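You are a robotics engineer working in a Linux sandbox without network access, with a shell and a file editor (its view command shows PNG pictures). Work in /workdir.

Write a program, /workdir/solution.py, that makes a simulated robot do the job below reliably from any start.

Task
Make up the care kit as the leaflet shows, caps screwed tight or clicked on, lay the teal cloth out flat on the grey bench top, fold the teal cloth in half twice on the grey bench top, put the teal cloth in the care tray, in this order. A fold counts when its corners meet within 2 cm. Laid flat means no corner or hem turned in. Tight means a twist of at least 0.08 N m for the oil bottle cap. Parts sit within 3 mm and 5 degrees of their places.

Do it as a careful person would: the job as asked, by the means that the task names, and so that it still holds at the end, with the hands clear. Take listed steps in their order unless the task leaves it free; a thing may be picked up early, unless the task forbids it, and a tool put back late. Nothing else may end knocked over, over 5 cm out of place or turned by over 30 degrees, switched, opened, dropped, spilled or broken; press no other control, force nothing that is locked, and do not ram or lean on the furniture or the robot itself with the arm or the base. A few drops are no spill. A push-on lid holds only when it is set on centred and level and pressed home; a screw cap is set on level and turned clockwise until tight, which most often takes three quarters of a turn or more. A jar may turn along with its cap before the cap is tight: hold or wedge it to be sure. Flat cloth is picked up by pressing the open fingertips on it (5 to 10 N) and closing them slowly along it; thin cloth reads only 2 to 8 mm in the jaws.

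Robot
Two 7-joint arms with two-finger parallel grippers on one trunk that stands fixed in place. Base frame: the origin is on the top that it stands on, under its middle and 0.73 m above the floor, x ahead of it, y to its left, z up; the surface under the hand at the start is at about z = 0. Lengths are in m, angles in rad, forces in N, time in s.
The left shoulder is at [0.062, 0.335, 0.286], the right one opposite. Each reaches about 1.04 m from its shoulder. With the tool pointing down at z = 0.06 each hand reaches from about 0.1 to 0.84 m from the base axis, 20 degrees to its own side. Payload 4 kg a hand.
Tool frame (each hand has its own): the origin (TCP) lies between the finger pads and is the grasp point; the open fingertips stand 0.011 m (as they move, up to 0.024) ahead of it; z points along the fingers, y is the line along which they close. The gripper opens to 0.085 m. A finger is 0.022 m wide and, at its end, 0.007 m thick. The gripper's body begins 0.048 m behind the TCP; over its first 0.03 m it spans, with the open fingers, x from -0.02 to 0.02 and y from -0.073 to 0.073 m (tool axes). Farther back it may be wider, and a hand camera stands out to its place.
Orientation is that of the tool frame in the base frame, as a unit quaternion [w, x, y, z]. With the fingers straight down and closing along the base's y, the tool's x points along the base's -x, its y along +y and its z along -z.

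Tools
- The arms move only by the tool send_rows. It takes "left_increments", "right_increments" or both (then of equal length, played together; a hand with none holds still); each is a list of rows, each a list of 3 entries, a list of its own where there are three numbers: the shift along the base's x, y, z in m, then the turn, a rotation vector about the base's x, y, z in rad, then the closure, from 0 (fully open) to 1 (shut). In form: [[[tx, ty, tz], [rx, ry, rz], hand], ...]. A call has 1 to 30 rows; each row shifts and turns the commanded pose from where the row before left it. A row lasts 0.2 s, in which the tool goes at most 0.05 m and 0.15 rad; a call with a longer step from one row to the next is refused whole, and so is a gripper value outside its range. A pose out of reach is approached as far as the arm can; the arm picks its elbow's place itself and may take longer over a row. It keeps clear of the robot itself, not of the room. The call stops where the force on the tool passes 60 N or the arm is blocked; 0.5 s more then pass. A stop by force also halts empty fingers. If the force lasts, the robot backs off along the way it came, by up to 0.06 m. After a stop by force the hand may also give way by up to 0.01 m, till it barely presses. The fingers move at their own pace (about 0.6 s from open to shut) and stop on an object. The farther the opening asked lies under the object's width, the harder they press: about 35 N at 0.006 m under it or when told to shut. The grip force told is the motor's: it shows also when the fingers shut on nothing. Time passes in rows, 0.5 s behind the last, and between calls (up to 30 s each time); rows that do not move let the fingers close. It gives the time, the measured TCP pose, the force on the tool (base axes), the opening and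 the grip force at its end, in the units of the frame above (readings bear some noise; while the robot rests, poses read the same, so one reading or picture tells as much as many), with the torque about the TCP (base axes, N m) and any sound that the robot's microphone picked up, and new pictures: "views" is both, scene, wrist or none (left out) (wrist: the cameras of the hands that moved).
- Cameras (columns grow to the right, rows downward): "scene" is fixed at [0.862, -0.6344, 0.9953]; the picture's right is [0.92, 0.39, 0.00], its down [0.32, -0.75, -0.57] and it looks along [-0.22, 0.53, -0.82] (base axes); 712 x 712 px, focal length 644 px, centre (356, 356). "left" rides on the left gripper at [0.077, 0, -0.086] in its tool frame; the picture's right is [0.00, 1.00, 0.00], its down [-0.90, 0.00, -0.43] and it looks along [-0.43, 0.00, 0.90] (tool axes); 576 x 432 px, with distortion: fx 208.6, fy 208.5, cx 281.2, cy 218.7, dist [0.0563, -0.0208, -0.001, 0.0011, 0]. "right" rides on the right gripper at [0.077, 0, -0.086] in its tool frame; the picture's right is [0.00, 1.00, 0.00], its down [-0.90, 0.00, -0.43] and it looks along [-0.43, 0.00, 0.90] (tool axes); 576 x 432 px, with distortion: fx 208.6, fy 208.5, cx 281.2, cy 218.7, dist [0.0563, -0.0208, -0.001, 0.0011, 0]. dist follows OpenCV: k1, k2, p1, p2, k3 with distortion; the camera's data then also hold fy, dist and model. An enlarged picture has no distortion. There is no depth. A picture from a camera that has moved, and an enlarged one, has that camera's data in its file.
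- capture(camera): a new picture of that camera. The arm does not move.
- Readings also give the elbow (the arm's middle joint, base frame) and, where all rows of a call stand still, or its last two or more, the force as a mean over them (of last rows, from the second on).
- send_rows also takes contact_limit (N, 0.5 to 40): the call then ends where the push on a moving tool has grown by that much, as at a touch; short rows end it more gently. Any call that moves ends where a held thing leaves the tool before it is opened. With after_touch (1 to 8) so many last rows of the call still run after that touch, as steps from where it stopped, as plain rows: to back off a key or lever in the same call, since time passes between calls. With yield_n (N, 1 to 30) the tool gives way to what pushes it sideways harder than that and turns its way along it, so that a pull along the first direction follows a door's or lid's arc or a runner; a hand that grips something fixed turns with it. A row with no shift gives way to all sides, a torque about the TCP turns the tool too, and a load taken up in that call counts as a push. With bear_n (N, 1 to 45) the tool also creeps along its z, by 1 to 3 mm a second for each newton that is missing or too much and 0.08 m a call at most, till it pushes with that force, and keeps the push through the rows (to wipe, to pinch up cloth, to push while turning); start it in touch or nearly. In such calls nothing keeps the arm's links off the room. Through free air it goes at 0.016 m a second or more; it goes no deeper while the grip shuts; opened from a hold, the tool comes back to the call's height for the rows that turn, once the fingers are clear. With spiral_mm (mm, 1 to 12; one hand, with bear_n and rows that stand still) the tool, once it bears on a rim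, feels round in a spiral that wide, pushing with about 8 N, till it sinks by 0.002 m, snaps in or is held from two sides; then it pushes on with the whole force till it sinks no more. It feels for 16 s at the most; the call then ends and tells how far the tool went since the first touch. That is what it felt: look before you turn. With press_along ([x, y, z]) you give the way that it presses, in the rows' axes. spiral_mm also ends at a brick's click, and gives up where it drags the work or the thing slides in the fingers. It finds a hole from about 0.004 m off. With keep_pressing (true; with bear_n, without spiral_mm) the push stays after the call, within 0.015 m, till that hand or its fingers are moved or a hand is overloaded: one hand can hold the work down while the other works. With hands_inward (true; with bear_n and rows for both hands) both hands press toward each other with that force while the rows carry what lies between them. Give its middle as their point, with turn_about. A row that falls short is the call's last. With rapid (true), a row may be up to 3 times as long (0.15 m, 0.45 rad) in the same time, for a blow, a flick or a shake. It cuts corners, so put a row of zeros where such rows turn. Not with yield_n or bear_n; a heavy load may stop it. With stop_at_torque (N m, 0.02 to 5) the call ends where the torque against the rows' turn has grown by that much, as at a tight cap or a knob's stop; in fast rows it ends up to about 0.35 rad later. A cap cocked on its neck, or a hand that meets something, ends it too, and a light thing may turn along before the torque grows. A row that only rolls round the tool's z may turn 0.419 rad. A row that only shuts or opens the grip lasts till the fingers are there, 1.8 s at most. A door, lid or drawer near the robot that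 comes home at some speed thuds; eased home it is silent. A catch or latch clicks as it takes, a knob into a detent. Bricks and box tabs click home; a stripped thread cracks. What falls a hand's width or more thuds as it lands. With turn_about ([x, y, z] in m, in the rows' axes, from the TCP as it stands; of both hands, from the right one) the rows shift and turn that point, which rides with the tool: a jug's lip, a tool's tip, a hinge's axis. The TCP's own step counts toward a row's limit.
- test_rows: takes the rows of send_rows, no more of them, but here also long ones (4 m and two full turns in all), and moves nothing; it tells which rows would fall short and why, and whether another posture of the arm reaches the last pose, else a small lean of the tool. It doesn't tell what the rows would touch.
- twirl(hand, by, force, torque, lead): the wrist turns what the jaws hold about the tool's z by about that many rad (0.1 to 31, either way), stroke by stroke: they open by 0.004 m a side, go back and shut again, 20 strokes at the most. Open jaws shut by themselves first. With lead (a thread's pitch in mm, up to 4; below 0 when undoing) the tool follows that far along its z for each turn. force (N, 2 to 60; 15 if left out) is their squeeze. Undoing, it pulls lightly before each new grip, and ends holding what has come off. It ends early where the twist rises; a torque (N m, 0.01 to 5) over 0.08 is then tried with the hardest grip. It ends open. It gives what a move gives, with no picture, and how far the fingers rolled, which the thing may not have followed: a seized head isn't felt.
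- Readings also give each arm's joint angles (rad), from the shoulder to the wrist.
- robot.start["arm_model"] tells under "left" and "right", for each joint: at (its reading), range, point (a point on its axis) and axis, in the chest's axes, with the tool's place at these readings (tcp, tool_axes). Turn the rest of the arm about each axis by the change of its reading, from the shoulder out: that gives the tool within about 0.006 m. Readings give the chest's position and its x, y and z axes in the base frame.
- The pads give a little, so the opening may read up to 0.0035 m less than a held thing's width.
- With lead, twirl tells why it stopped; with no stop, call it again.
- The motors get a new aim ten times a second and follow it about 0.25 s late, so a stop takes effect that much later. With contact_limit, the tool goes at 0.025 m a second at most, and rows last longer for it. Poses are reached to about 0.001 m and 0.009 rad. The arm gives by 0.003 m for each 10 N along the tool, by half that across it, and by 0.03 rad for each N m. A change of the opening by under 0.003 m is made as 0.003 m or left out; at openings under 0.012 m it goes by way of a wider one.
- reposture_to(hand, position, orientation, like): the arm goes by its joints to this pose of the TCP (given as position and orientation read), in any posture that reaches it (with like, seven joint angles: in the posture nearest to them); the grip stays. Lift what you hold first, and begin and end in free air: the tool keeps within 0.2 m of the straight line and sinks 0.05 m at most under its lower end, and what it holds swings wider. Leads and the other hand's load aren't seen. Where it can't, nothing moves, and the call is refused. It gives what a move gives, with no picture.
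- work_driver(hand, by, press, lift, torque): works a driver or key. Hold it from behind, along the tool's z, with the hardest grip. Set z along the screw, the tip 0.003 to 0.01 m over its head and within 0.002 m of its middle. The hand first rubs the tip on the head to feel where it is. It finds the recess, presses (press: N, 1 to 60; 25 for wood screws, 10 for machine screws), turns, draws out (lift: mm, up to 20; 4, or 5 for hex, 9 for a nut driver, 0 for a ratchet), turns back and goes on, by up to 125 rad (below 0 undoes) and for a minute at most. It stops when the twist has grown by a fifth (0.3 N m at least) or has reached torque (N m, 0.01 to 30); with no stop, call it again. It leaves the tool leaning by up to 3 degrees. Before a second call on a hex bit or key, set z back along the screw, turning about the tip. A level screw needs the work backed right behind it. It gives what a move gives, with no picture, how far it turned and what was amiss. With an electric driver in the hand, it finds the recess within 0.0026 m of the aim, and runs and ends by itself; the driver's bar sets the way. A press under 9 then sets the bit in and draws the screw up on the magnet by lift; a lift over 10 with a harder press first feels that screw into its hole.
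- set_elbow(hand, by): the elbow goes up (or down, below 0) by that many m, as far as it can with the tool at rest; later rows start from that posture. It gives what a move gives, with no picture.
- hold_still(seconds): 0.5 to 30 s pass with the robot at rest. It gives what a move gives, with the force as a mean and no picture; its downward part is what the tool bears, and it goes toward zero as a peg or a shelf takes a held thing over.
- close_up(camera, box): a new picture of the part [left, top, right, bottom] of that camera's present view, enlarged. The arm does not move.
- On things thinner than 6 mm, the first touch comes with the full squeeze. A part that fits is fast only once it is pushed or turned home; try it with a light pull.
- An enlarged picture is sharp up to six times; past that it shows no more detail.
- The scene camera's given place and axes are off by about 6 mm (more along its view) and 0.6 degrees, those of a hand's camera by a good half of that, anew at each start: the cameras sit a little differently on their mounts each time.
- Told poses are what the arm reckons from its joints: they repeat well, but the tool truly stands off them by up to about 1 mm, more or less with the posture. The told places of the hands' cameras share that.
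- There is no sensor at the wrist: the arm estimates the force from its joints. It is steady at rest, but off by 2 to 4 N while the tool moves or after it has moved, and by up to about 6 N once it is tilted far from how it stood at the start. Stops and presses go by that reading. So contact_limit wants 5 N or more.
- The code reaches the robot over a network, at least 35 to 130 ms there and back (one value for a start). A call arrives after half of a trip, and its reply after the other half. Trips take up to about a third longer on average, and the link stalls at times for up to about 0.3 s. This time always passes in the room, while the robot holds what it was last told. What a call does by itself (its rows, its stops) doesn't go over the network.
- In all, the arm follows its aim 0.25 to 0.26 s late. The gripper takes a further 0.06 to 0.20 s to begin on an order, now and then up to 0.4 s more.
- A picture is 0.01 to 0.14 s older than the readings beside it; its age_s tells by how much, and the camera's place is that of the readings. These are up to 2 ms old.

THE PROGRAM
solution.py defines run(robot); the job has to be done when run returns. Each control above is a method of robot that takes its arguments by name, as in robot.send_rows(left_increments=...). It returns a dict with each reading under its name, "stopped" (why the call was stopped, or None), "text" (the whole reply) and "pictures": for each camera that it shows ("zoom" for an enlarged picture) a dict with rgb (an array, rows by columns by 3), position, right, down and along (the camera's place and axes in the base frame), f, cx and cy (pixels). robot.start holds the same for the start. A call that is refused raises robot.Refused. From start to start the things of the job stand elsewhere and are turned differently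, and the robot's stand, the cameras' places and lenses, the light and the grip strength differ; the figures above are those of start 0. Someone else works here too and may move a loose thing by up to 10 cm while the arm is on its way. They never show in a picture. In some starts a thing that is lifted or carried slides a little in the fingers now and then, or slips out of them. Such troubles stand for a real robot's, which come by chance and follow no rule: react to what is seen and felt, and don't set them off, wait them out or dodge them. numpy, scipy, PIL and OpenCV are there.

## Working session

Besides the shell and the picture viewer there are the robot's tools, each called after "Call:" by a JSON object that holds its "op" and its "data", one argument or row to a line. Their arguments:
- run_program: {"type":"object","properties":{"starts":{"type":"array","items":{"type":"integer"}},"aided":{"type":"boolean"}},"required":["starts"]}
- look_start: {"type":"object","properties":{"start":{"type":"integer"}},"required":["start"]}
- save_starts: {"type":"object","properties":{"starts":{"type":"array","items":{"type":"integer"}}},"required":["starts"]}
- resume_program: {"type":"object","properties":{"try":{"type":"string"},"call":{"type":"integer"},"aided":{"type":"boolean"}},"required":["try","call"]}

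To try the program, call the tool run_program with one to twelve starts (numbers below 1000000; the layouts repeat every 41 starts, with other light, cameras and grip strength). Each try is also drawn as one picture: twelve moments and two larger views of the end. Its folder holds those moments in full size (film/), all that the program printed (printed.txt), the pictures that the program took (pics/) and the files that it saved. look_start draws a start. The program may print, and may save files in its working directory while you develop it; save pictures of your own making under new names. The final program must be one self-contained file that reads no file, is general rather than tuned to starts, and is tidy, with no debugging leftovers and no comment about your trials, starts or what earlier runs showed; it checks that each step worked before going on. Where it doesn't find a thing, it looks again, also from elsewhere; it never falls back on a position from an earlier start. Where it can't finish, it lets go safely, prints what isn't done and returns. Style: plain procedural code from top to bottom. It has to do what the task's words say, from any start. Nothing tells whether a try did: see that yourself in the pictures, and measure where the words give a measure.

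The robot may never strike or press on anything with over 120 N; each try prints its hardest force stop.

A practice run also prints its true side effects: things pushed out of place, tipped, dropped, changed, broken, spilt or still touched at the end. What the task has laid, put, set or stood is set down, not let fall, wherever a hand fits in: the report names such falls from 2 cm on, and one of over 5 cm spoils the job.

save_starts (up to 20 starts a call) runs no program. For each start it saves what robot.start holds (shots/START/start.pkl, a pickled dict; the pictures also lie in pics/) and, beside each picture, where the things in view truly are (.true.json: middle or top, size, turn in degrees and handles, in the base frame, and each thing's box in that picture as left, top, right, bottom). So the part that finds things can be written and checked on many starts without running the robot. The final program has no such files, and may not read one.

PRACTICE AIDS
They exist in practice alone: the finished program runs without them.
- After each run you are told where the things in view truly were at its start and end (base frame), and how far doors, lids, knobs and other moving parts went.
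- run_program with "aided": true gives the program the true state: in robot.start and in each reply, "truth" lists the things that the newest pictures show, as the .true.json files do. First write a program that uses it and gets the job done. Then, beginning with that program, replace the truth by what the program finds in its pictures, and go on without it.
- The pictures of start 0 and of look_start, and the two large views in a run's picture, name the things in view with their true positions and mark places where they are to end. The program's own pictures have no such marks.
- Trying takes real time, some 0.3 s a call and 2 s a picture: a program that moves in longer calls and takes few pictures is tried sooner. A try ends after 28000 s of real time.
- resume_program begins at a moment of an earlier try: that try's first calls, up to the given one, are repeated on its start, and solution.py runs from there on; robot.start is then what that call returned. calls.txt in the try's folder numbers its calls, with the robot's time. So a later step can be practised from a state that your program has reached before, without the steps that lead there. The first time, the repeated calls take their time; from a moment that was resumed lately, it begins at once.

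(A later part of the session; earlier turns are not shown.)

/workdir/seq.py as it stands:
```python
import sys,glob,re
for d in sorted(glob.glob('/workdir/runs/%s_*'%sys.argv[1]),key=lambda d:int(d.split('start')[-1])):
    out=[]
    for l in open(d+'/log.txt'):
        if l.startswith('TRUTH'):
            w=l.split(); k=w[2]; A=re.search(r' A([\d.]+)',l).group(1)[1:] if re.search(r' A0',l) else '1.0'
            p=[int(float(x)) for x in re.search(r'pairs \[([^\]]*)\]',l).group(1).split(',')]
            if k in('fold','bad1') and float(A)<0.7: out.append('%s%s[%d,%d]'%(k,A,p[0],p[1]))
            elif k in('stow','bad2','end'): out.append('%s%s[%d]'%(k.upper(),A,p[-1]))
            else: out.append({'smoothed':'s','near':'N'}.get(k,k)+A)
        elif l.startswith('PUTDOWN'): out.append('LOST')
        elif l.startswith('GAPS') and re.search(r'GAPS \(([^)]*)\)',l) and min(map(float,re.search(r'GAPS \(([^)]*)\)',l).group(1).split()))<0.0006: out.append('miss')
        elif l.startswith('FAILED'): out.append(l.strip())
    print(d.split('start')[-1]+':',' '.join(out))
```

```bash
cd /workdir && cat src/c_cloth.py
```

```text
# ---------------------------------------------------------------- seeing the cloth

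CLOTH = 0.293
EDGE = 0.73


def free_middle():
    """The middle of the bench between the leaflet, the front edge and the tray."""
    c, R = S["tray"]
    return vec(0.548, min(-0.03, (c + np.vstack(TRAY_PIECES) @ R.T)[:, 1].min() - 0.19), 0)


def outline(v, centre, z):
    """The cloth's outline, counterclockwise with a point every millimetre."""
    mask, _ = plan_view(v, centre, 0.45, z, image=tinted(v, "cloth"))
    mask = cv2.morphologyEx((mask > 0.5).astype(np.uint8), cv2.MORPH_CLOSE, np.ones((5, 5), np.uint8))
    contours, _ = cv2.findContours(mask, cv2.RETR_EXTERNAL, cv2.CHAIN_APPROX_NONE)
    if not contours or max(map(cv2.contourArea, contours)) < 3000:
        return None
    P = (max(contours, key=cv2.contourArea)[:, 0, ::-1] + 0.5) * 0.001 - 0.45 + centre[:2]
    P = ndimage.gaussian_filter1d(P if spread(P) > 0 else P[::-1], 1.2, axis=0, mode="wrap")
    way = np.r_[0, np.cumsum(np.linalg.norm(np.roll(P, -1, 0) - P, axis=1))]
    steps = np.arange(0, way[-1], 0.001)
    S["dbg"] = v
    return np.column_stack([np.interp(steps, way[:-1], P[:, 0]), np.interp(steps, way[:-1], P[:, 1]), 0 * steps])


def spread(P):
    """The share of the open cloth's area that an outline encloses."""
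    return float(np.sum(P[:, 0] * np.roll(P[:, 1], -1) - P[:, 1] * np.roll(P[:, 0], -1))) / 2 / CLOTH ** 2


def part_hands():
    """Takes each hand to its own side, one at a time; by the joints where the straight way is barred."""
    for h in ("right", "left", "right"):
        if not done(go(h, vec(0.45, 0.45 * SIDE_OF[h], 0.33), down(-np.pi))):
            by_joints(h)


def look_at_cloth(centre=None, z=0.003):
    """The outline from above; looks again from elsewhere while the cloth is not wholly in view."""
    centre = free_middle() if centre is None else centre
    for shift in (0.25, -0.15, 0.4, 0):
        p = hand_for_eye("left", at(centre + 0.05 * EX, 0.43), down(-np.pi))
        legs = ({h: (at(S[h]["p"], max(S[h]["p"][2], 0.2)), None, OPEN) for h in HANDS},
                {"left": (p, leaned("left", p, down(-np.pi), span=0.7)), "right": (vec(0.42, -0.45, 0.28), down(-np.pi))})
        if not done(move(*legs)):
            part_hands()
            move(legs[1])
        v = snap("left", centre, 0.29, 0.0)
        P = outline(v, centre, z)
        if P is not None and in_picture(v, project(v, P), 6).all():
            return P
        centre = free_middle() + shift * EY if P is None else P.mean(0)
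    raise Failed("the cloth was not found")


def turning(P, reach):
    before, after = P - np.roll(P, reach, 0), np.roll(P, -reach, 0) - P
    return np.arctan2(np.cross(before, after)[:, 2], (before * after).sum(1))


def vertices(P):
    turn = turning(P, 10) + turning(P, 22)
    return np.flatnonzero((turn == ndimage.maximum_filter1d(turn, 31, mode="wrap")) & (turn > 1.1))


def inward(P, i):
    return unit(unit(P[i - 40] - P[i]) + unit(P[(i + 40) % len(P)] - P[i]))


def four_sides(P):
    """Fits four straight sides to an outline. Gives their corners, counterclockwise, and how far it strays from them."""
    u = heading(np.radians(cv2.minAreaRect((P[:, :2] * 1000).astype(np.float32))[2]))
    w = np.cross(EZ, u)
    ends = [int(np.argmax(P @ d)) for d in (u + w, w - u, -u - w, u - w)]
    normals, offsets = [], []
    for i, j in zip(ends, ends[1:] + ends[:1]):
        side = P[(i + np.arange((j - i) % len(P) + 2)) % len(P), :2]
        dx, dy, x, y = cv2.fitLine((1000 * side).astype(np.float32), cv2.DIST_L1, 0, 0.01, 0.01)[:, 0]
        normal = vec(dy, -dx) * np.sign(vec(dx, dy) @ (side[-1] - side[0]))
        normals.append(normal)
        offsets.append(normal @ vec(x, y) / 1000)
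    normals, offsets = np.array(normals), np.array(offsets)
    K = np.array([at(np.linalg.lstsq(normals[[k - 1, k]], offsets[[k - 1, k]], rcond=None)[0], 0) for k in range(4)])
    return K, float(abs((P[:, :2] @ normals.T - offsets).max(1)).max())


def sides_of(K):
    return np.linalg.norm(np.roll(K, -1, 0) - K, axis=1)


def lies_flat(P, slack):
    """Whether the outline has the open cloth's sides and corners, but for so much."""
    K, stray = four_sides(P)
    cut = np.linalg.norm(P[:, None] - K, axis=2).min(0)
    trace("FLAT", slack, spread(P), sides_of(K), cut, stray)
    return sides_of(K).min() > CLOTH - 0.004 - slack and cut.max() < 0.75 * slack and stray < 0.003 + 0.5 * slack


def lies_folded(P, length, width):
    """Whether the outline is a clean oblong of this size: a layer that lies askew would stick out of it."""
    K, stray = four_sides(P)
    over = np.sort(sides_of(K)) - (width, width, length, length)
    trace("FOLDED", spread(P), over, stray, np.linalg.norm(P[:, None] - K, axis=2).min(0))
    return -0.014 < over.min() and over.max() < 0.013 and stray < 0.009


def hems(P, trailing):
    """Scored pairs of the outline's vertices, the likeliest ends of a hem first: sharp, square, a hem apart and trailing."""
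    found, corners = [], vertices(P)
    sharp, skew = np.minimum(turning(P, 8), 1.4), abs(turning(P, 20) - 1.5)
    behind = ((P @ trailing).max() - P @ trailing) / np.ptp(P @ trailing)
    for i, j in itertools.permutations(corners, 2):
        run = (i + np.arange((j - i) % len(P) + 1)) % len(P)
        if 0.13 < norm(P[j] - P[i]) < CLOTH + 0.015 and len(run) < 420:
            bulge = np.ptp(P[run] @ np.cross(EZ, unit(P[j] - P[i])))
            passed = sum(max(0, sharp[k] - 0.8) for k in corners if k in run[1:-1])
            score = 1.9 * sharp[[i, j]].min() - 0.8 * skew[[i, j]].sum() - 1.4 * behind[[i, j]].min() - 17 * bulge
            found.append((score - 0.01 * abs(len(run) - 1000 * CLOTH) - 0.4 * passed, i, j))
    return [hem for hem in sorted(found, reverse=True) if hem[0] > -1.5]


def well_on(P, p, step, closing, bite):
    """Steps on from p till both fingertips stand on the cloth; gives that place and the line to close along."""
    contour = (1000 * P[:, :2]).astype(np.float32)

    def depth(q):
        fingers = [1000 * (q + side * closing * (bite / 2 + 0.0035))[:2] for side in (-1, 1)]
        return min(7, *(cv2.pointPolygonTest(contour, tuple(finger), True) for finger in fingers))
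    return max((p + t * step for t in np.arange(0, 0.055, 0.001)), key=depth), closing


# ---------------------------------------------------------------- handling the cloth

def tips(h):
    return S[h]["p"] + reach_of_tips(S[h]["gap"]) * S[h]["R"][:, 2]


def holds(h):
    return 0.0006 < S[h]["gap"] < 0.02


def yaw_range(h, p):
    """The yaws that the last wrist joint allows at p, with some room."""
    middle = bearing(p - shoulder(h)) - np.pi * SIDE_OF[h]
    return middle - 2.72, middle + 2.72


def tips_at(h, p, yaw, gap=0.0, lean=0 * EZ, level=True):
    """The pose with the fingertips at p, leaned as asked and as the reach needs; level keeps the fingers at one height."""
    R = rot(lean) @ down(np.clip(yaw, *yaw_range(h, p)))
    R = leaned(h, p + 0.02 * EZ, R, R[:, 1] if level else None, 0.675)
    return p + EZ * 0.011 * abs(R[2, 0]) - reach_of_tips(gap) * R[:, 2], R, gap


def easy_yaw(h, p, closing, turn=0.0, later=None, outward=0 * EZ):
    """Of the two yaws that close the fingers along a line, the one that suits the wrist now and after a turn."""
    def cost(yaw):
        over = [abs(a - np.clip(a, *yaw_range(h, q))) for a, q in ((yaw, p), (yaw + turn, p if later is None else later))]
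        return 2 * over[0] + over[1] + heading(yaw) @ outward
    return min(bearing(closing) + np.pi * np.arange(-3.5, 4), key=cost)


def making_way(h, out, yaw, splay=0.0):
    """A lean round the closing line that splays a hand from its fellow, and takes the nearer one out of the other arm's way."""
    across = heading(yaw + np.pi / 2)
    return across * ((np.cross(EZ, out) * splay - 0.3 * SIDE_OF[h] * EX * min(out[0], 0) ** 2) @ across)


def fits(poses):
    """Whether hands in these poses are over the bench, in reach and clear of the things and of each other."""
    points = [p + 0.005 * EZ + hand_points(gap) @ R.T for p, R, gap in poses.values()]
    if len(points) == 2 and np.linalg.norm(points[0][:, None] - points[1], axis=2).min() < 0.02:
        return False
    if max(hand[:12, 0].max() for hand in points) > EDGE + 0.01:
        return False
    return room(np.vstack(points), ["bench"]) > 0.006 and all(arm_span(h, p, R) < 0.695 for h, (p, R, _) in poses.items())


def arms_apart(poses):
    """How far, seen from above, either wrist keeps from the other arm."""
    wrists = {h: p - 0.31 * R[:, 2] for h, (p, R, _) in poses.items()}
    return min(np.linalg.norm((np.linspace(shoulder(h), wrists[h], 40) - wrists[other])[:, :2], axis=1).min()
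               for h, other in (HANDS, HANDS[::-1]))


def way_onto(poses):
    """Legs that turn the hands while they are high and well apart, and then set them down."""
    return [{h: (p + vec(0, 0.08 * SIDE_OF[h], 0.17), R, gap) for h, (p, R, gap) in poses.items()},
            {h: (p + 0.07 * EZ, R, gap) for h, (p, R, gap) in poses.items()}, poses]


def lift_off(hands):
    move({h: (S[h]["p"] + 0.08 * EZ,) for h in hands}, {h: (S[h]["p"] + vec(0, 0.05 * SIDE_OF[h], 0.19),) for h in hands})


def unpinch(slides, gap):
    """Opens the fingers while they press and slide, so that they smooth the pleats out, and lifts off."""
    move({**{h: () for h in slides}, "rows": 2},
         {**{h: (S[h]["p"] + slide, None, gap) for h, slide in slides.items()}, "rows": round(gap / 0.008), "ease": True},
         {"rows": 1}, bear_n=5)
    lift_off(slides)


def pinch(poses, slides, force=7):
    """Presses the open fingers on the cloth, shuts them slowly as the hands slide, and lets go unless each then holds."""
    if not done(move(*way_onto(poses))):
        return False
    bite = max(gap for _, _, gap in poses.values())
    steps = [{h: (p + slides[h] * (1 - gap / bite), None, gap) for h, (p, _, _) in poses.items()}
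             for gap in (*np.linspace(bite, 0.015, round(bite / 0.006 - 1.5)), 0)]
    move({"rows": 3}, *steps, {"rows": 2}, bear_n=force)
    pressed = {h: (S[h]["p"] + 0.002 * EZ,) for h in poses}
    move({h: (S[h]["p"] + 0.014 * EZ,) for h in poses}, {"rows": 1})
    trace("GAPS", [S[h]["gap"] for h in poses], [S[h]["force"] for h in poses], bite, force)
    if all(map(holds, poses)):
        return True
    move(pressed)
    unpinch({h: -slide for h, slide in slides.items()}, bite)
    return False


def laying(way, end, length, run_up=0.056):
    """A way to lay so much hanging cloth down, and the pinches' path for it as points and speeds."""
    steps = ((length + run_up, length + 0.026, 0.12), (length - 0.03 + run_up / 2, length - 0.029, 0.24),
             (0.045 + run_up / 7, 0.042, 0.18), (0.013, 0.012, 0.14) if length < 0.2 else (-0.002, 0.026, 0.14), (0, 0, 0.05))
    return way, [(end - back * way + z * EZ, speed) for back, z, speed in steps]


def scraping(y):
    """As laying, but the trailing hem is drawn over the bench's front edge, which turns its curled corners out."""
    steps = ((-0.08, 0.29, 0.15), (0.035, 0.29, 0.12), (0.035, 0.205, 0.12), (-0.11, 0.186, 0.2), (-0.175, 0.123, 0.2),
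             (-0.21, 0.045, 0.2), (-0.317, 0.03, 0.14), (-0.315, 0.004, 0.05))
    return -EX, [(vec(EDGE + x, y, z), speed) for x, z, speed in steps]


def grip_pose(stroke, h, p, turn=0.0, gap=0.0, level=True):
    yaw = stroke["yaws"][h] + turn
    lean = making_way(h, SIDE_OF[h] * heading(stroke["line"] + turn), yaw, stroke["splay"])
    return tips_at(h, p, yaw, gap, lean + stroke["tilt"] * np.cross(EZ, rot(EZ * turn) @ stroke["closings"][h]), level)


def abreast(stroke, middle, share=1.0, speed=0.18):
    """A leg that brings the two pinches either side of middle, with a share of the stroke's turn made."""
    turn, level = share * stroke["turn"], share == 0 or middle[2] < 0.04 and stroke["presses"]
    half = heading(stroke["line"] + turn) * stroke["span"] / 2
    return {"speed": speed, **{h: grip_pose(stroke, h, middle + side * half, turn, 0.0, level) for h, side in SIDE_OF.items()}}


def plan_stroke(holds_on, goals, bite, z=0.003, sided=False, presses=False, tilt=0.0):
    """Plans to pinch the cloth with both hands and lay it down elsewhere, the pinched edge leading.

    holds_on: choices of two grips, each a point and the line to close along, and of the side that is to lead.
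    goals: choices of the way to lay it, with the path. sided: the inner fingers stay put as the outer ones close.
    presses: the fingers are to press as they open again. tilt: the outer fingers stand lower, beside the cloth.
    """
    strokes = []
    for (grips, outer), order, (way, path) in itertools.product(holds_on, (1, -1), goals):
        ends, closings = zip(*grips[::order])
        line, span = np.pi / 2 + wrap(bearing(ends[0] - ends[1]) - np.pi / 2), norm(ends[0] - ends[1])
        outer = heading(line + np.pi / 2) * np.sign(outer @ heading(line + np.pi / 2))
        turn = wrap(bearing(way) - bearing(outer))
        if max(abs(line - np.pi / 2), abs(line + turn - np.pi / 2)) > 2.05:
            continue
        stroke = dict(line=line, turn=turn, way=way, path=path, bite=bite, presses=presses, tilt=tilt,
                      splay=0.09 * (span < 0.17), closings={}, yaws={}, poses={})
        for h, p, closing in zip(HANDS, ends, closings):
            out = SIDE_OF[h] * heading(line)
            later = path[-1][0] + rot(EZ * turn) @ out * span / 2
            stroke["closings"][h] = -closing if closing @ out < -0.3 else closing
            stroke["yaws"][h] = easy_yaw(h, p, closing, turn, later, out * (4 if stroke["splay"] else 0.1))
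            stroke["poses"][h] = grip_pose(stroke, h, p + z * EZ, gap=bite)
        gathered = sum(abs(closing @ heading(line)) for closing in closings) * bite / 2
        share = sided * min(1, max(span - 0.156, 0.002) / (gathered + 1e-6))
        stroke["slides"] = {h: -share * closing * bite / 2 for h, closing in stroke["closings"].items()}
        stroke.update(start=(sum(ends) + sum(stroke["slides"].values())) / 2, gathered=gathered,
                      span=max(span - gathered, min(span, 0.157)) - 0.004)
        lean, apart = max(np.arccos(-R[2, 2]) for _, R, _ in stroke["poses"].values()), arms_apart(stroke["poses"])
        if lean < 0.45 and apart > 0.095 and fits(stroke["poses"]):
            strokes.append((abs(turn) + 3 * lean + 0.5 * abs(line + turn - np.pi / 2) + 20 * max(0, 0.15 - apart), stroke))
    for cost, stroke in sorted(strokes, key=lambda s: s[0]):
        marks = [abreast(stroke, at(p, max(p[2], 0.055))) for p, _ in (stroke["path"][1], stroke["path"][-1])]
        if reachable(*way_onto(stroke["poses"]), abreast(stroke, at(stroke["start"], 0.15), 0), *marks):
            trace("STROKE", cost, np.degrees([stroke["line"], stroke["turn"], *stroke["yaws"].values()]).round(), stroke["span"], stroke["way"], len(stroke["path"]))
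            return stroke
    if strokes:
        trace("NOSTROKE", len(strokes))
    return None


def pull_taut(stroke, limit):
    """Draws the hands slowly apart, up to a span or till the cloth is taut, and leaves it just so."""
    for _ in range(4):
        span = norm(tips("left") - tips("right"))
        if span > limit - 0.004 or not all(map(holds, HANDS)):
            break
        before = S["right"]["force"][1] - S["left"]["force"][1]
        rows = int((limit - span) / 0.004) + 1
        move({**{h: (S[h]["p"] + side * EY * (limit - span) / 2,) for h, side in SIDE_OF.items()}, "rows": rows}, contact_limit=3.5)
        if S["right"]["force"][1] - S["left"]["force"][1] > max(before + 2, 3):
            span = norm(tips("left") - tips("right")) - 0.008
            break
    trace("SPAN", stroke["span"], limit, span, S["left"]["force"], S["right"]["force"])
    stroke["span"] = span


def put_down(stroke, back):
    """Ends a stroke that went wrong, where it began or where it was to end, with both hands empty."""
    trace("PUTDOWN", back)
    middle = (tips("left") + tips("right")) / 2
    if back or middle[2] < 0.17 and norm((middle - stroke["start"])[:2]) < 0.015:
        legs = [abreast(stroke, at(stroke["start"], z), 0) for z in (max(middle[2], 0.15 * back), 0.012)]
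    else:
        legs = [abreast(stroke, stroke["path"][-1][0] + 0.012 * EZ)]
    any(done(move(*legs)) for _ in range(3))
    move({h: (None, None, stroke["bite"]) for h in HANDS})
    lift_off(HANDS)


def lift_and_lay(stroke, limit=0.0, over=0.0):
    """Lifts what is pinched, widens it up to a limit and lays it along the stroke's path; tells whether that went through."""
    start, (first, speed), (end, _) = stroke["start"], stroke["path"][0], stroke["path"][-1]
    midway = at(end + 0.55 * (first - end), first[2] + over)
    legs = [abreast(stroke, at(start, z), 0, 0.15) for z in (0.03, min(midway[2], 0.15))]
    legs += [abreast(stroke, at(start + t * (midway - start), midway[2]), t) for t in (0.33, 0.67, 1)]
    if done(move(*legs)) and all(map(holds, HANDS)):
        if limit > stroke["span"]:
            pull_taut(stroke, limit)
        if done(move(abreast(stroke, first, 1, speed), {"rows": 3})) and all(map(holds, HANDS)):
            trace("stage", "hang", at(first, first[2] / 2), first[2] / 2 + 0.1)
            if done(move(*[abreast(stroke, p, 1, speed) for p, speed in stroke["path"][1:]])):
                S["trailing"] = -stroke["way"]
                trace("stage", "laid", end - 0.08 * stroke["way"], 0.2)
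                return True
    put_down(stroke, over > 0)
    return False


# ---------------------------------------------------------------- opening, folding and stowing the cloth

def smooth_out(P):
    """Presses on two corners at a time and draws them apart, as long as a side or a diagonal is short."""
    tried = []
    for _ in range(6):
        K = four_sides(P)[0]
        C = P[np.linalg.norm(P[:, None] - K, axis=2).argmin(0)]
        if not lies_flat(P, 0.036) or np.linalg.norm(C - K, axis=1).max() > 0.012:
            break
        pulls = [(CLOTH - norm(C[k] - C[k - 1]), k, k - 1) for k in range(4)]
        pulls += [((norm(K[k + 1] - K[k - 1]) - norm(K[k] - K[k + 2])) / 2, k, k + 2) for k in (0, 1)]
        for short, i, j in sorted(pulls, reverse=True):
            mark = np.r_[K[i] + K[j], abs(K[i] - K[j]), 0.3 * np.sign(np.prod((K[i] - K[j])[:2])) * (j - i == 2)]
            if short < 0.006:
                return P
            if sum(norm(mark - other) < 0.1 for other in tried) > (short > 0.012):
                continue
            tried.append(mark)
            poses, outs = smoothing_poses(*(C[k] + 0.02 * unit(K.mean(0) - K[k]) for k in (i, j)))
            trace("SMOOTH", short, i, j, bool(poses))
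            if poses and done(move(*way_onto(poses))):
                pull = min(short, 0.03) / 2 + 0.004 * (j - i != 2)
                move({"rows": 2}, {**{h: (S[h]["p"] + out * pull,) for h, out in outs.items()}, "speed": 0.025}, bear_n=5)
                lift_off(HANDS)
                P = look_at_cloth()
                show(P, [], "smoothed")
                break
        else:
            break
    return P


def smoothing_poses(a, b):
    """Shut fingers on two points, and for each hand the way out from the other."""
    for ends in sorted(((a, b), (b, a)), key=lambda ends: (ends[1] - ends[0]) @ vec(-0.3 * np.sign(a[1] + b[1]), 1, 0)):
        outs = {h: side * unit(ends[0] - ends[1]) for h, side in SIDE_OF.items()}
        yaws = {h: easy_yaw(h, p, outs[h]) for h, p in zip(HANDS, ends)}
        poses = {h: tips_at(h, p + 0.003 * EZ, yaws[h], 0.0, making_way(h, outs[h], yaws[h])) for h, p in zip(HANDS, ends)}
        if outs["left"][1] > -0.45 and arms_apart(poses) > 0.095 and fits(poses) and reachable(*way_onto(poses)):
            return poses, outs
    return None, None


def by_one_hand(P, attempt):
    """Hangs the cloth from one of the points that stick out farthest, and draws it out on the free bench."""
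    points = sorted(vertices(P), key=lambda k: -norm(P[k] - P.mean(0)) + 0.3 * P[k, 1] + 0.03 * np.sin(attempt * k))
    for k, h in itertools.product([*points, *range(0, len(P), 50)], HANDS[::-1]):
        p, closing = well_on(P, P[k], inward(P, k), inward(P, k), 0.052)
        poses = {h: tips_at(h, at(p, 0.003 + 0.008 * in_compartment(p)), easy_yaw(h, p, closing), 0.052)}
        if fits(poses):
            break
    else:
        raise Failed("there is no way to take the cloth")
    show(P, [p], "one")
    if h == "right":
        go("left", vec(0.4, 0.55, 0.33))
    if pinch(poses, {h: 0 * EZ}):
        middle, yaw = free_middle() - 0.02 * EX, yaw_of(S[h]["R"])
        yaw = easy_yaw(h, p, S[h]["R"][:, 1], outward=-9 * heading(yaw))
        first, last = (0.17, -0.24) if h == "right" else (-0.2, 0.12)
        move({h: (at(S[h]["p"], 0.25),), "speed": 0.18},
             {h: tips_at(h, middle + vec(0, first, 0.38), yaw, level=False), "speed": 0.18},
             {h: tips_at(h, middle + vec(0, last, 0.015), yaw, level=False), "speed": 0.18})
        go(h, gap=0.04)
        lift_off([h])
        S["trailing"] = -SIDE_OF[h] * EY


def by_the_ends(P, bite):
    """Grips on the far ends of a heap. One keeps well beside the corner there, so that the two flaps hang unequal."""
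    few = np.arange(0, len(P), 4)
    far = np.linalg.norm(P[few, None] - P[few], axis=2)
    i, j = sorted(few[list(np.unravel_index(np.argmax(far), far.shape))], key=lambda k: P[k] @ S["trailing"])
    tip = np.argmax(turning(P, 8) * (np.linalg.norm(P - P[j], axis=1) < 0.08))
    beside = np.argmax(np.linalg.norm(P - P[i], axis=1) * (np.linalg.norm(P - P[tip], axis=1) > 0.07))
    head = well_on(P, P[i], inward(P, i), -inward(P, i), bite)
    goals = [laying(way, free_middle() + 0.098 * way + vec(0, -0.04, 0.004), 0.262, 0.046) for way in (EX, -EX)]
    for k in (beside, j) if turning(P, 8)[tip] > 0.95 else (j,):
        along = unit(P[(k + 20) % len(P)] - P[k - 20])
        into = np.cross(EZ, along)
        for closing in (along, -into) if turning(P, 20)[k] < 0.8 else (-into, along):
            grips = [head, well_on(P, P[k] + 0.015 * into, into, closing, bite)]
            yield [(grips, side * np.cross(P[k] - P[i], EZ)) for side in (1, -1)], goals


def by_a_hem(P, bite, skip):
    """Grips on the ends of the likeliest hems, best closing along the hem and laid over the bench's edge."""
    middle, found, options = free_middle(), hems(P, S["trailing"])[:4], []
    goals = (scraping(middle[1]), 0), (laying(EX, middle + vec(0.133, 0, 0.004), 0.262), 0.4 if spread(P) > 0.7 else 0.1)
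    for rank, (score, i, j) in enumerate(found):
        u = unit(P[j] - P[i])
        w = np.cross(EZ, u)
        ends = [((well_on(P, P[k] + 0.015 * w, d, -d, bite), 0), (well_on(P, P[k] + 0.015 * d, w, -w, bite), 0.25))
                for k, d in ((i, u), (j, -u))]
        for choice in itertools.product(*ends, goals):
            (a, b, goal), costs = zip(*choice)
            options.append((sum(costs) - score + 9 * (rank < skip % len(found)), [([a, b], -w)], [goal]))
    return [option[1:] for option in sorted(options, key=lambda option: option[0])]


def open_cloth():
    """Lifts and lays the cloth by its likeliest hem till it lies flat; gives its outline then."""
    heaped, best, stale, misses = True, 0.0, 0, 0
    for attempt in range(28):
        P = look_at_cloth()
        if lies_flat(P, 0.036):
            show(P, [], "near")
            P = smooth_out(P)
            if lies_flat(P, 0.008 + 0.001 * min(stale, 3) + 0.001 * max(0, stale - 7)):
                return P
        area = spread(P)
        if not misses:
            best, stale = (area, 0) if area > best + 0.06 else (best, stale + 1)
        heaped = heaped and area < 0.45 or area < 0.25
        bite = 0.052 if heaped else 0.04 + 0.006 * min(misses, 2)
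        choices = by_the_ends(P, bite) if heaped else by_a_hem(P, bite, misses // 2)
        strokes = (plan_stroke(*choice, bite, sided=True, presses=True) for choice in choices)
        stroke = None if stale > 1 + 2 * (best > 0.7) and area < 0.68 or misses > 3 else next(filter(None, strokes), None)
        if not stroke:
            by_one_hand(P, attempt)
            heaped, best, stale, misses = True, 0.0, 0, 0
            continue
        show(P, [p for p, _, _ in stroke["poses"].values()], "ends" if heaped else "hem" if stroke["way"][0] > 0 else "scr")
        if not pinch(stroke["poses"], stroke["slides"]):
            misses += 1
            continue
        limit = CLOTH - 0.03 - 1.75 * stroke["gathered"] if area > 0.7 else 0.3
        stroke["span"] = max(min(0.155, stroke["span"]), min(stroke["span"], limit))
        if lift_and_lay(stroke, limit):
            unpinch({h: rot(EZ * stroke["turn"]) @ d * (bite / 2 + 0.006) for h, d in stroke["closings"].items()}, bite)
        heaped, misses = False, 0
    raise Failed("the cloth would not lie flat")


def fold(P, ways, bites, force):
    """Pinches an oblong at both ends of the line that halves its longer sides, and lays it down doubled."""
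    for bite in bites:
        K, holds_on = four_sides(P)[0], []
        for k in (0, 1):
            if sides_of(K)[k] > 0.8 * CLOTH:
                a, b = (K[k] + K[k + 1]) / 2, (K[k + 2] + K[k - 1]) / 2
                along = np.cross(EZ, unit(a - b))
                holds_on += [([(a - 0.018 * unit(a - b), along), (b + 0.018 * unit(a - b), along)], side * along) for side in (1, -1)]
        length = (CLOTH - bite) / 2 + 0.002
        goals = [laying(way, free_middle() + (length - 0.07) * way + vec(0, 0.03, 0.003 + 0.1 * bite), length) for way in ways]
        stroke = plan_stroke(holds_on, goals, bite, 0.004)
        if not stroke:
            return False
        show(P, [p for p, _, _ in stroke["poses"].values()], "fold %.3f" % bite)
        if pinch(stroke["poses"], stroke["slides"], force):
            trace("stage", "pinched", stroke["start"], 0.16)
            if not lift_and_lay(stroke):
                return False
            move({h: (None, None, 0.6 * bite) for h in HANDS},
                 {**{h: (S[h]["p"] + (0.8 * bite - 0.008) * stroke["way"] + 0.004 * EZ,) for h in HANDS}, "speed": 0.05})
            lift_off(HANDS)
            return True
        P = look_at_cloth()
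    return False


def stow(P):
    """Gathers all layers at the last fold, with the outer fingers beside it, and lays the cloth into the tray's compartment."""
    K, (c, R) = four_sides(P)[0], S["tray"]
    k = np.argmin((K + np.roll(K, 1, 0)) @ S["trailing"])
    along = unit(K[k] - K[k - 1])
    outer, bite, length = np.cross(along, EZ), 0.05, CLOTH / 2 - 0.036
    grips = [(p - 0.016 * outer, outer) for p in (K[k] - 0.02 * along, K[k - 1] + 0.02 * along)]
    goal = laying(-R[:, 1], c + R @ vec(0, 0.038 - length, 0.017), length + 0.012, 0.008)
    stroke = plan_stroke([(grips, outer)], [goal], bite, 0.005, sided=True, tilt=0.07)
    if not stroke:
        return False
    show(P, [p for p, _ in grips], "stow")
    if not pinch(stroke["poses"], stroke["slides"], 7):
        return False
    trace("stage", "pinched", stroke["start"], 0.12)
    if not lift_and_lay(stroke, over=0.02 + 0.085 * (R[1, 1] < -0.4)):
        return False
    move({**{h: (S[h]["p"] + 0.02 * stroke["way"], None, 0.044) for h in HANDS}, "rows": 4, "ease": True})
    lift_off(HANDS)
    return True
```

```bash
cd /workdir && cat exp/c10.py && cat src/z_dev.py && python3 seq.py 029
```

```text
def run(robot):
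    dev_begin(robot); S['wall']=2400; S['trailing']=EY
    try:
        ready_arms(); calibrate_left()
        S['things']={n:seat_of(n) for n in NAMES}
        for round in range(6):
            P=open_cloth()
            if not fold(P,[heading(a+b) for a in (np.pi/2,-np.pi/2) for b in (0.1,-0.1)],(0.04,0.052),7): continue
            P=look_at_cloth(); snap('left',P.mean(0),0.19,0.0)
            if not lies_folded(P,CLOTH,CLOTH/2): show(P,[],'bad1'); continue
            if not fold(P,[EX*np.sign(-S['tray'][1][:,1]@vec(1,0.3,0))],(0.07,0.084),10): continue
            P=look_at_cloth(); snap('left',P.mean(0),0.12,0.0)
            if not lies_folded(P,CLOTH/2,CLOTH/2): show(P,[],'bad2'); continue
            if not stow(P): continue
            P=look_at_cloth(S['tray'][0]-0.035*S['tray'][1][:,1],0.01); lies_folded(P,CLOTH/2,CLOTH/2); show(P,[],'end'); snap('left',P.mean(0),0.12,0.0)
            if time.time()-T0>1700: return
    except Enough: pass
    except Failed as e:
        log('FAILED',e); print('FAILED',e)

# ---- development helpers
import time, pickle, os
from PIL import Image
T0=time.time(); CNT=[0]; TRUTH={}
def fmt(x):
    if isinstance(x,np.ndarray): return str(np.round(x,4).tolist())
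    if isinstance(x,(float,np.floating)): return str(round(float(x),4))
    if isinstance(x,(list,tuple)): return '('+' '.join(fmt(y) for y in x)+')'
    if isinstance(x,dict): return '{'+' '.join(str(k)+':'+fmt(y) for k,y in x.items())+'}'
    return str(x)
def log(*a):
    with open('log.txt','a') as f: f.write(' '.join(fmt(x) for x in a)+'\n')
def keep_truth(reply):
    for t in reply.get('truth') or []:
        TRUTH[t['name']+(' top' if 'top' in t and t['name']=='care tray' else '')]=t
def trace(kind,*a):
    if kind=='move':
        reply,poses=a; off={h:miss(h)>0.014 for h in poses}
        keep_truth(reply); S['clock']=reply['clock']
        extra=reply['text'].split('chest axes')[1].split('\n',1)[1:]
        log('  mv t=%.1f w=%d'%(reply['clock'],time.time()-T0),*[(h[0],len(poses[h]),S[h]['p'],'e',np.round(1000*(S[h]['p']-S[h]['aim']),1),'gap',S[h]['gap'],S[h]['squeeze'],'F',S[h]['force'],'q7',S[h]['q'][6],'OFF' if off[h] else '') for h in poses],*[e[:400].replace('\n',' ') for e in extra if not e.startswith('stops so far') or reply['stopped']])
    elif kind=='snap':
        reply,v=a
        keep_truth(reply)
        CNT[0]+=1; v['id']=CNT[0]
        ok,buf=cv2.imencode('.png',v['rgb'][...,::-1]); open('v%03d.png'%CNT[0],'wb').write(buf.tobytes())
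        pickle.dump(dict({k:x for k,x in v.items() if k!='rgb'},truth=dict(TRUTH)),open('v%03d.pkl'%CNT[0],'wb'))
        log('  snap',CNT[0],v['camera'])
    elif kind=='test':
        if 'every row' not in a[0]: log('  test',a[0][:330].replace('\n',' '))
    elif kind=='found':
        n=a[0]; t=TRUTH.get(TN[n])
        if n not in S['things']: log('NOTFOUND',*a)
        else:
            c,R=S['things'][n]
            log('found',n,a[1],middle_of(n,c,R),'tilt %.1f yaw %.0f'%(np.degrees(np.arccos(min(1,R[2,2]))),np.degrees(bearing(R[:,0]))),*(('err',np.round(1000*(middle_of(n,c,R)-t['centre']),1),t['tilt'],t['yaw']) if t else ()))
    elif kind=='survey':
        log('SURVEY t=%d'%(time.time()-T0),[(n,np.round(np.array(off_seat(n))*(1000,1000,57),1)) for n in S['placed'][-1:] if n in S['things']])
    elif kind=='stage':
        snap('scene',a[1],a[2]); C=np.array(TRUTH['teal cloth']['own_corners']) if 'teal cloth' in TRUTH else None
        if C is not None: log('STAGE',a[0],CNT[0],np.round(1000*C).astype(int).tolist(),np.round(1000*np.sort([norm(C[i]-C[j]) for i in range(4) for j in range(i)])).astype(int).tolist())
    elif kind=='img':
        Image.fromarray(a[1]).save('d%03d_%s.png'%(CNT[0],a[0]))
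    else: log(kind,*a)
IDS={(0.4754, 0.432, 0.3127): 0, (0.3919, 0.5143, 0.3505): 1, (0.4647, 0.5045, 0.2773): 2, (0.3949, 0.3744, 0.3131): 3, (0.4372, 0.4503, 0.3449): 4, (0.4168, 0.3496, 0.292): 5, (0.4627, 0.4927, 0.2627): 6, (0.4794, 0.5658, 0.2987): 7, (0.442, 0.4768, 0.2466): 8, (0.4069, 0.477, 0.3294): 9, (0.4994, 0.4907, 0.326): 10, (0.4241, 0.5352, 0.335): 11, (0.4317, 0.4536, 0.2793): 12, (0.516, 0.4579, 0.2992): 13, (0.4185, 0.4665, 0.3023): 14, (0.4406, 0.4909, 0.2819): 15, (0.4945, 0.5117, 0.2654): 16, (0.4664, 0.5258, 0.2838): 17, (0.2601, 0.7613, 0.2477): 18, (0.4245, 0.4613, 0.2662): 19, (0.4976, 0.4952, 0.251): 20, (0.4447, 0.4432, 0.2562): 21, (0.3929, 0.427, 0.3225): 22, (0.4583, 0.5027, 0.334): 23, (0.4159, 0.4688, 0.2643): 24, (0.4575, 0.5974, 0.2679): 25, (0.4112, 0.4731, 0.278): 26, (0.3949, 0.4362, 0.3239): 27, (0.4059, 0.4524, 0.288): 28, (0.3978, 0.3708, 0.3398): 29}
def start_id(): return IDS.get(tuple(S["robot"].start["left_position"]),-1)

def dev_begin(robot):
    if 'left_position' not in robot.start or 'right_position' not in robot.start: robot.start.update(robot.hold_still(seconds=0.5))
    begin(robot); keep_truth(robot.start); S['sid']=start_id()
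    if not all(c in (robot.start.get('pictures') or {}) for c in ('left','right','scene')):
        pics={}
        for c in ('left','right','scene'):
            r=note(robot.capture(camera=c)); pics[c]=r['pictures'][c]; keep_truth(r)
        S['first']=dict(note(robot.hold_still(seconds=0.5)),pictures=pics)
    for h in HANDS:
        if S[h]['gap']<0.012: S[h]['grip']=1.0
class Enough(Exception): pass
def show(P,marks=(),text=''):
    v=S['dbg']; centre=at(P.mean(0),0); centre=free_middle() if centre[1]<0.15 else centre; half=0.24
    img,_=plan_view(v,centre,half,0.003); img=np.clip(img*(130/max(np.median(img[img>0]),1)),0,255).astype(np.uint8)
    def px(k): q=((vec(*k[:2])-centre[:2]+half)*1000).astype(int); return int(q[1]),int(q[0])
    t=TRUTH.get('teal cloth'); text='%d %s A%.2f'%(S['sid'],text,spread(P))
    for q in P[::6]: cv2.circle(img,px(q),1,(255,255,255),-1)
    if t:
        for i,k in enumerate(t['own_corners']):
            cv2.circle(img,px(k),4,(255,0,0),2); cv2.putText(img,'%d'%i,(px(k)[0]+5,px(k)[1]),0,0.8,(255,255,0),2)
        C=np.array(t['own_corners']); d=np.sort([norm(C[i]-C[j]) for i in range(4) for j in range(i)])
        log('TRUTH',text,t['lies_open'],t['top_z'],'pairs',np.round(1000*d),t['own_corners']); text+=' o%.2f'%(t['lies_open'])
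    for m in marks: cv2.circle(img,px(m),9,(255,255,255),3)
    img=np.ascontiguousarray(img[20:460]); cv2.putText(img,text,(3,435),0,0.9,(255,255,255),2)
    S['shown']=S.get('shown',0)+1
    trace('img','%02d_plan'%S['shown'],img)
    if (S.get('clock',0)>S.get('until',1e9) or time.time()-T0>S.get('wall',1e9)) and text.split()[1] in ('ends','hem','scr','one'): raise Enough()
def drawn(v,name,c,R):
    img=v['rgb'].copy(); P,n=edges_of(name)(c,R,v)
    for u in project(v,c+P@R.T):
        if in_picture(v,u): img[int(round(u[1])),int(round(u[0]))]=(0,255,0)
    return img
TN={OIL:'worktop oil bottle',SOAP:'wood soap bottle',TIN:'beeswax tin',OIL_CAP:'oil bottle cap',SOAP_CAP:'soap bottle cap',LID:'beeswax tin lid'}

def run_no():
    import re
    m=re.findall(r'(\d\d\d)_',os.getcwd()); return int(m[-1]) if m else -1
0: ends.24 hem.47 miss hem.46 N.93 s.94 s.94 s.94 s.95 s.95 scr.95 N.96 s.98 s.98 fold.98 fold.50[9,9] BAD2.26[30] ends.26 scr.27 hem.48 N.91 scr.91 N.96 scr.96 N.94 s.96 s.96 s.96 s.96 s.96 s.96 fold.96 fold.49[11,19] STOW.26[35] END.25[72]
1: one.17 ends.24 miss ends.28 hem.44 miss hem.44 scr.88 N.96 s.98 s.99 fold.99 fold.50[8,15] BAD2.28[40] ends.28 ends.25 LOST one.26 hem.45 hem.49 N.95 s.96 s.98 s.97 s.98 fold.98 bad1.50[13,18] scr.50
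2: ends.18 hem.28 scr.40 hem.52 scr.81 N.95 s.96 s.98 s.99 fold.99 fold.49[2,9] BAD2.26[29] ends.26 hem.25 scr.35 scr.65 N.92 scr.92 N.95 s.96 s.97 s.97 s.97 fold.97 bad1.47[6,14] scr.47
4: ends.24 ends.22 hem.32 scr.67 N.87 scr.87 N.95 s.98 s.97 s.97 s.97 fold.97 fold.49[5,13] BAD2.27[47] ends.27 hem.44 scr.54 N.91 scr.91 N.93 scr.93 N.98 s.98 s.98 s.99 s.98 fold.98 fold.50[6,20] BAD2.27[40] ends.27
6: ends.19 ends.22 hem.61 N.93 s.95 s.95 s.95 s.96 s.95 s.96 scr.96 N.97 s.98 s.97 s.98 s.98 fold.98 LOST ends.28 hem.47 hem.52 N.94 scr.94 N.95 s.97 s.97 s.97 s.97 s.97 scr.97 N.95 s.98 s.97 s.97 s.97 fold.97 fold.50[8,17] BAD2.27[42] ends.27
7: ends.22 scr.31 scr.87 scr.92 N.95 s.98 s.97 s.98 s.97 s.97 fold.97 fold.50[7,21] BAD2.27[49] ends.27 hem.29 scr.72 N.88 scr.88 N.94 scr.94 N.92 scr.92 N.95 scr.95 N.95 scr.95 N.95 s.96 s.98 s.98 s.98 fold.98 fold.49[5,13] BAD2.28[50] ends.28
8: one.18 ends.31 scr.37 hem.42 miss hem.41 one.42 ends.38 scr.43 scr.51 N.89 hem.89 N.94 s.96 s.96 s.97 s.97 s.97 scr.97 N.94 s.98 hem.98 N.97 s.97 s.96 s.97 fold.97 fold.51[6,22] BAD2.26[31] ends.26
9: ends.20 miss ends.20 hem.43 hem.33 one.42 ends.41 hem.58 N.91 scr.91 N.95 scr.95 N.95 s.97 s.97 s.98 s.98 fold.98 bad1.49[4,14] scr.49 N.99 s1.0 s1.0 s1.0 fold1.0 fold.50[11,16] BAD2.27[44] ends.27 hem.29
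10: ends.19 scr.29 hem.37 scr.85 N.95 scr.95 N.97 s.98 s.98 s.98 s.99 s.99 scr.99 N.97 s.98 s.98 s.98 s.98 fold.98 fold.50[9,18] BAD2.27[42] ends.27 miss one.25 ends.25 scr.32
12: ends.18 scr.38 scr.56 N.90 scr.90 N.90 s.95 s.96 s.97 s.98 s.98 s.98 scr.98 N.93 s.97 s.98 s.98 fold.98 fold.49[10,11] BAD2.28[48] ends.28 hem.27 scr.38 hem.40
13: one.16 ends.28 scr.31 miss scr.31 miss scr.29 hem.57 N.87 s.92 s.95 s.96 s.96 s.97 fold.97 fold.50[9,13] BAD2.27[26] one.27 ends.25 scr.28 scr.47 scr.67
15: ends.21 hem.27 scr.34 scr.53 N.95 s.97 s.96 s.97 s.98 s.98 scr.98 N.96 s.97 s.99 s.99 fold.99 fold.50[2,3] STOW.26[21] END.24[34]
```

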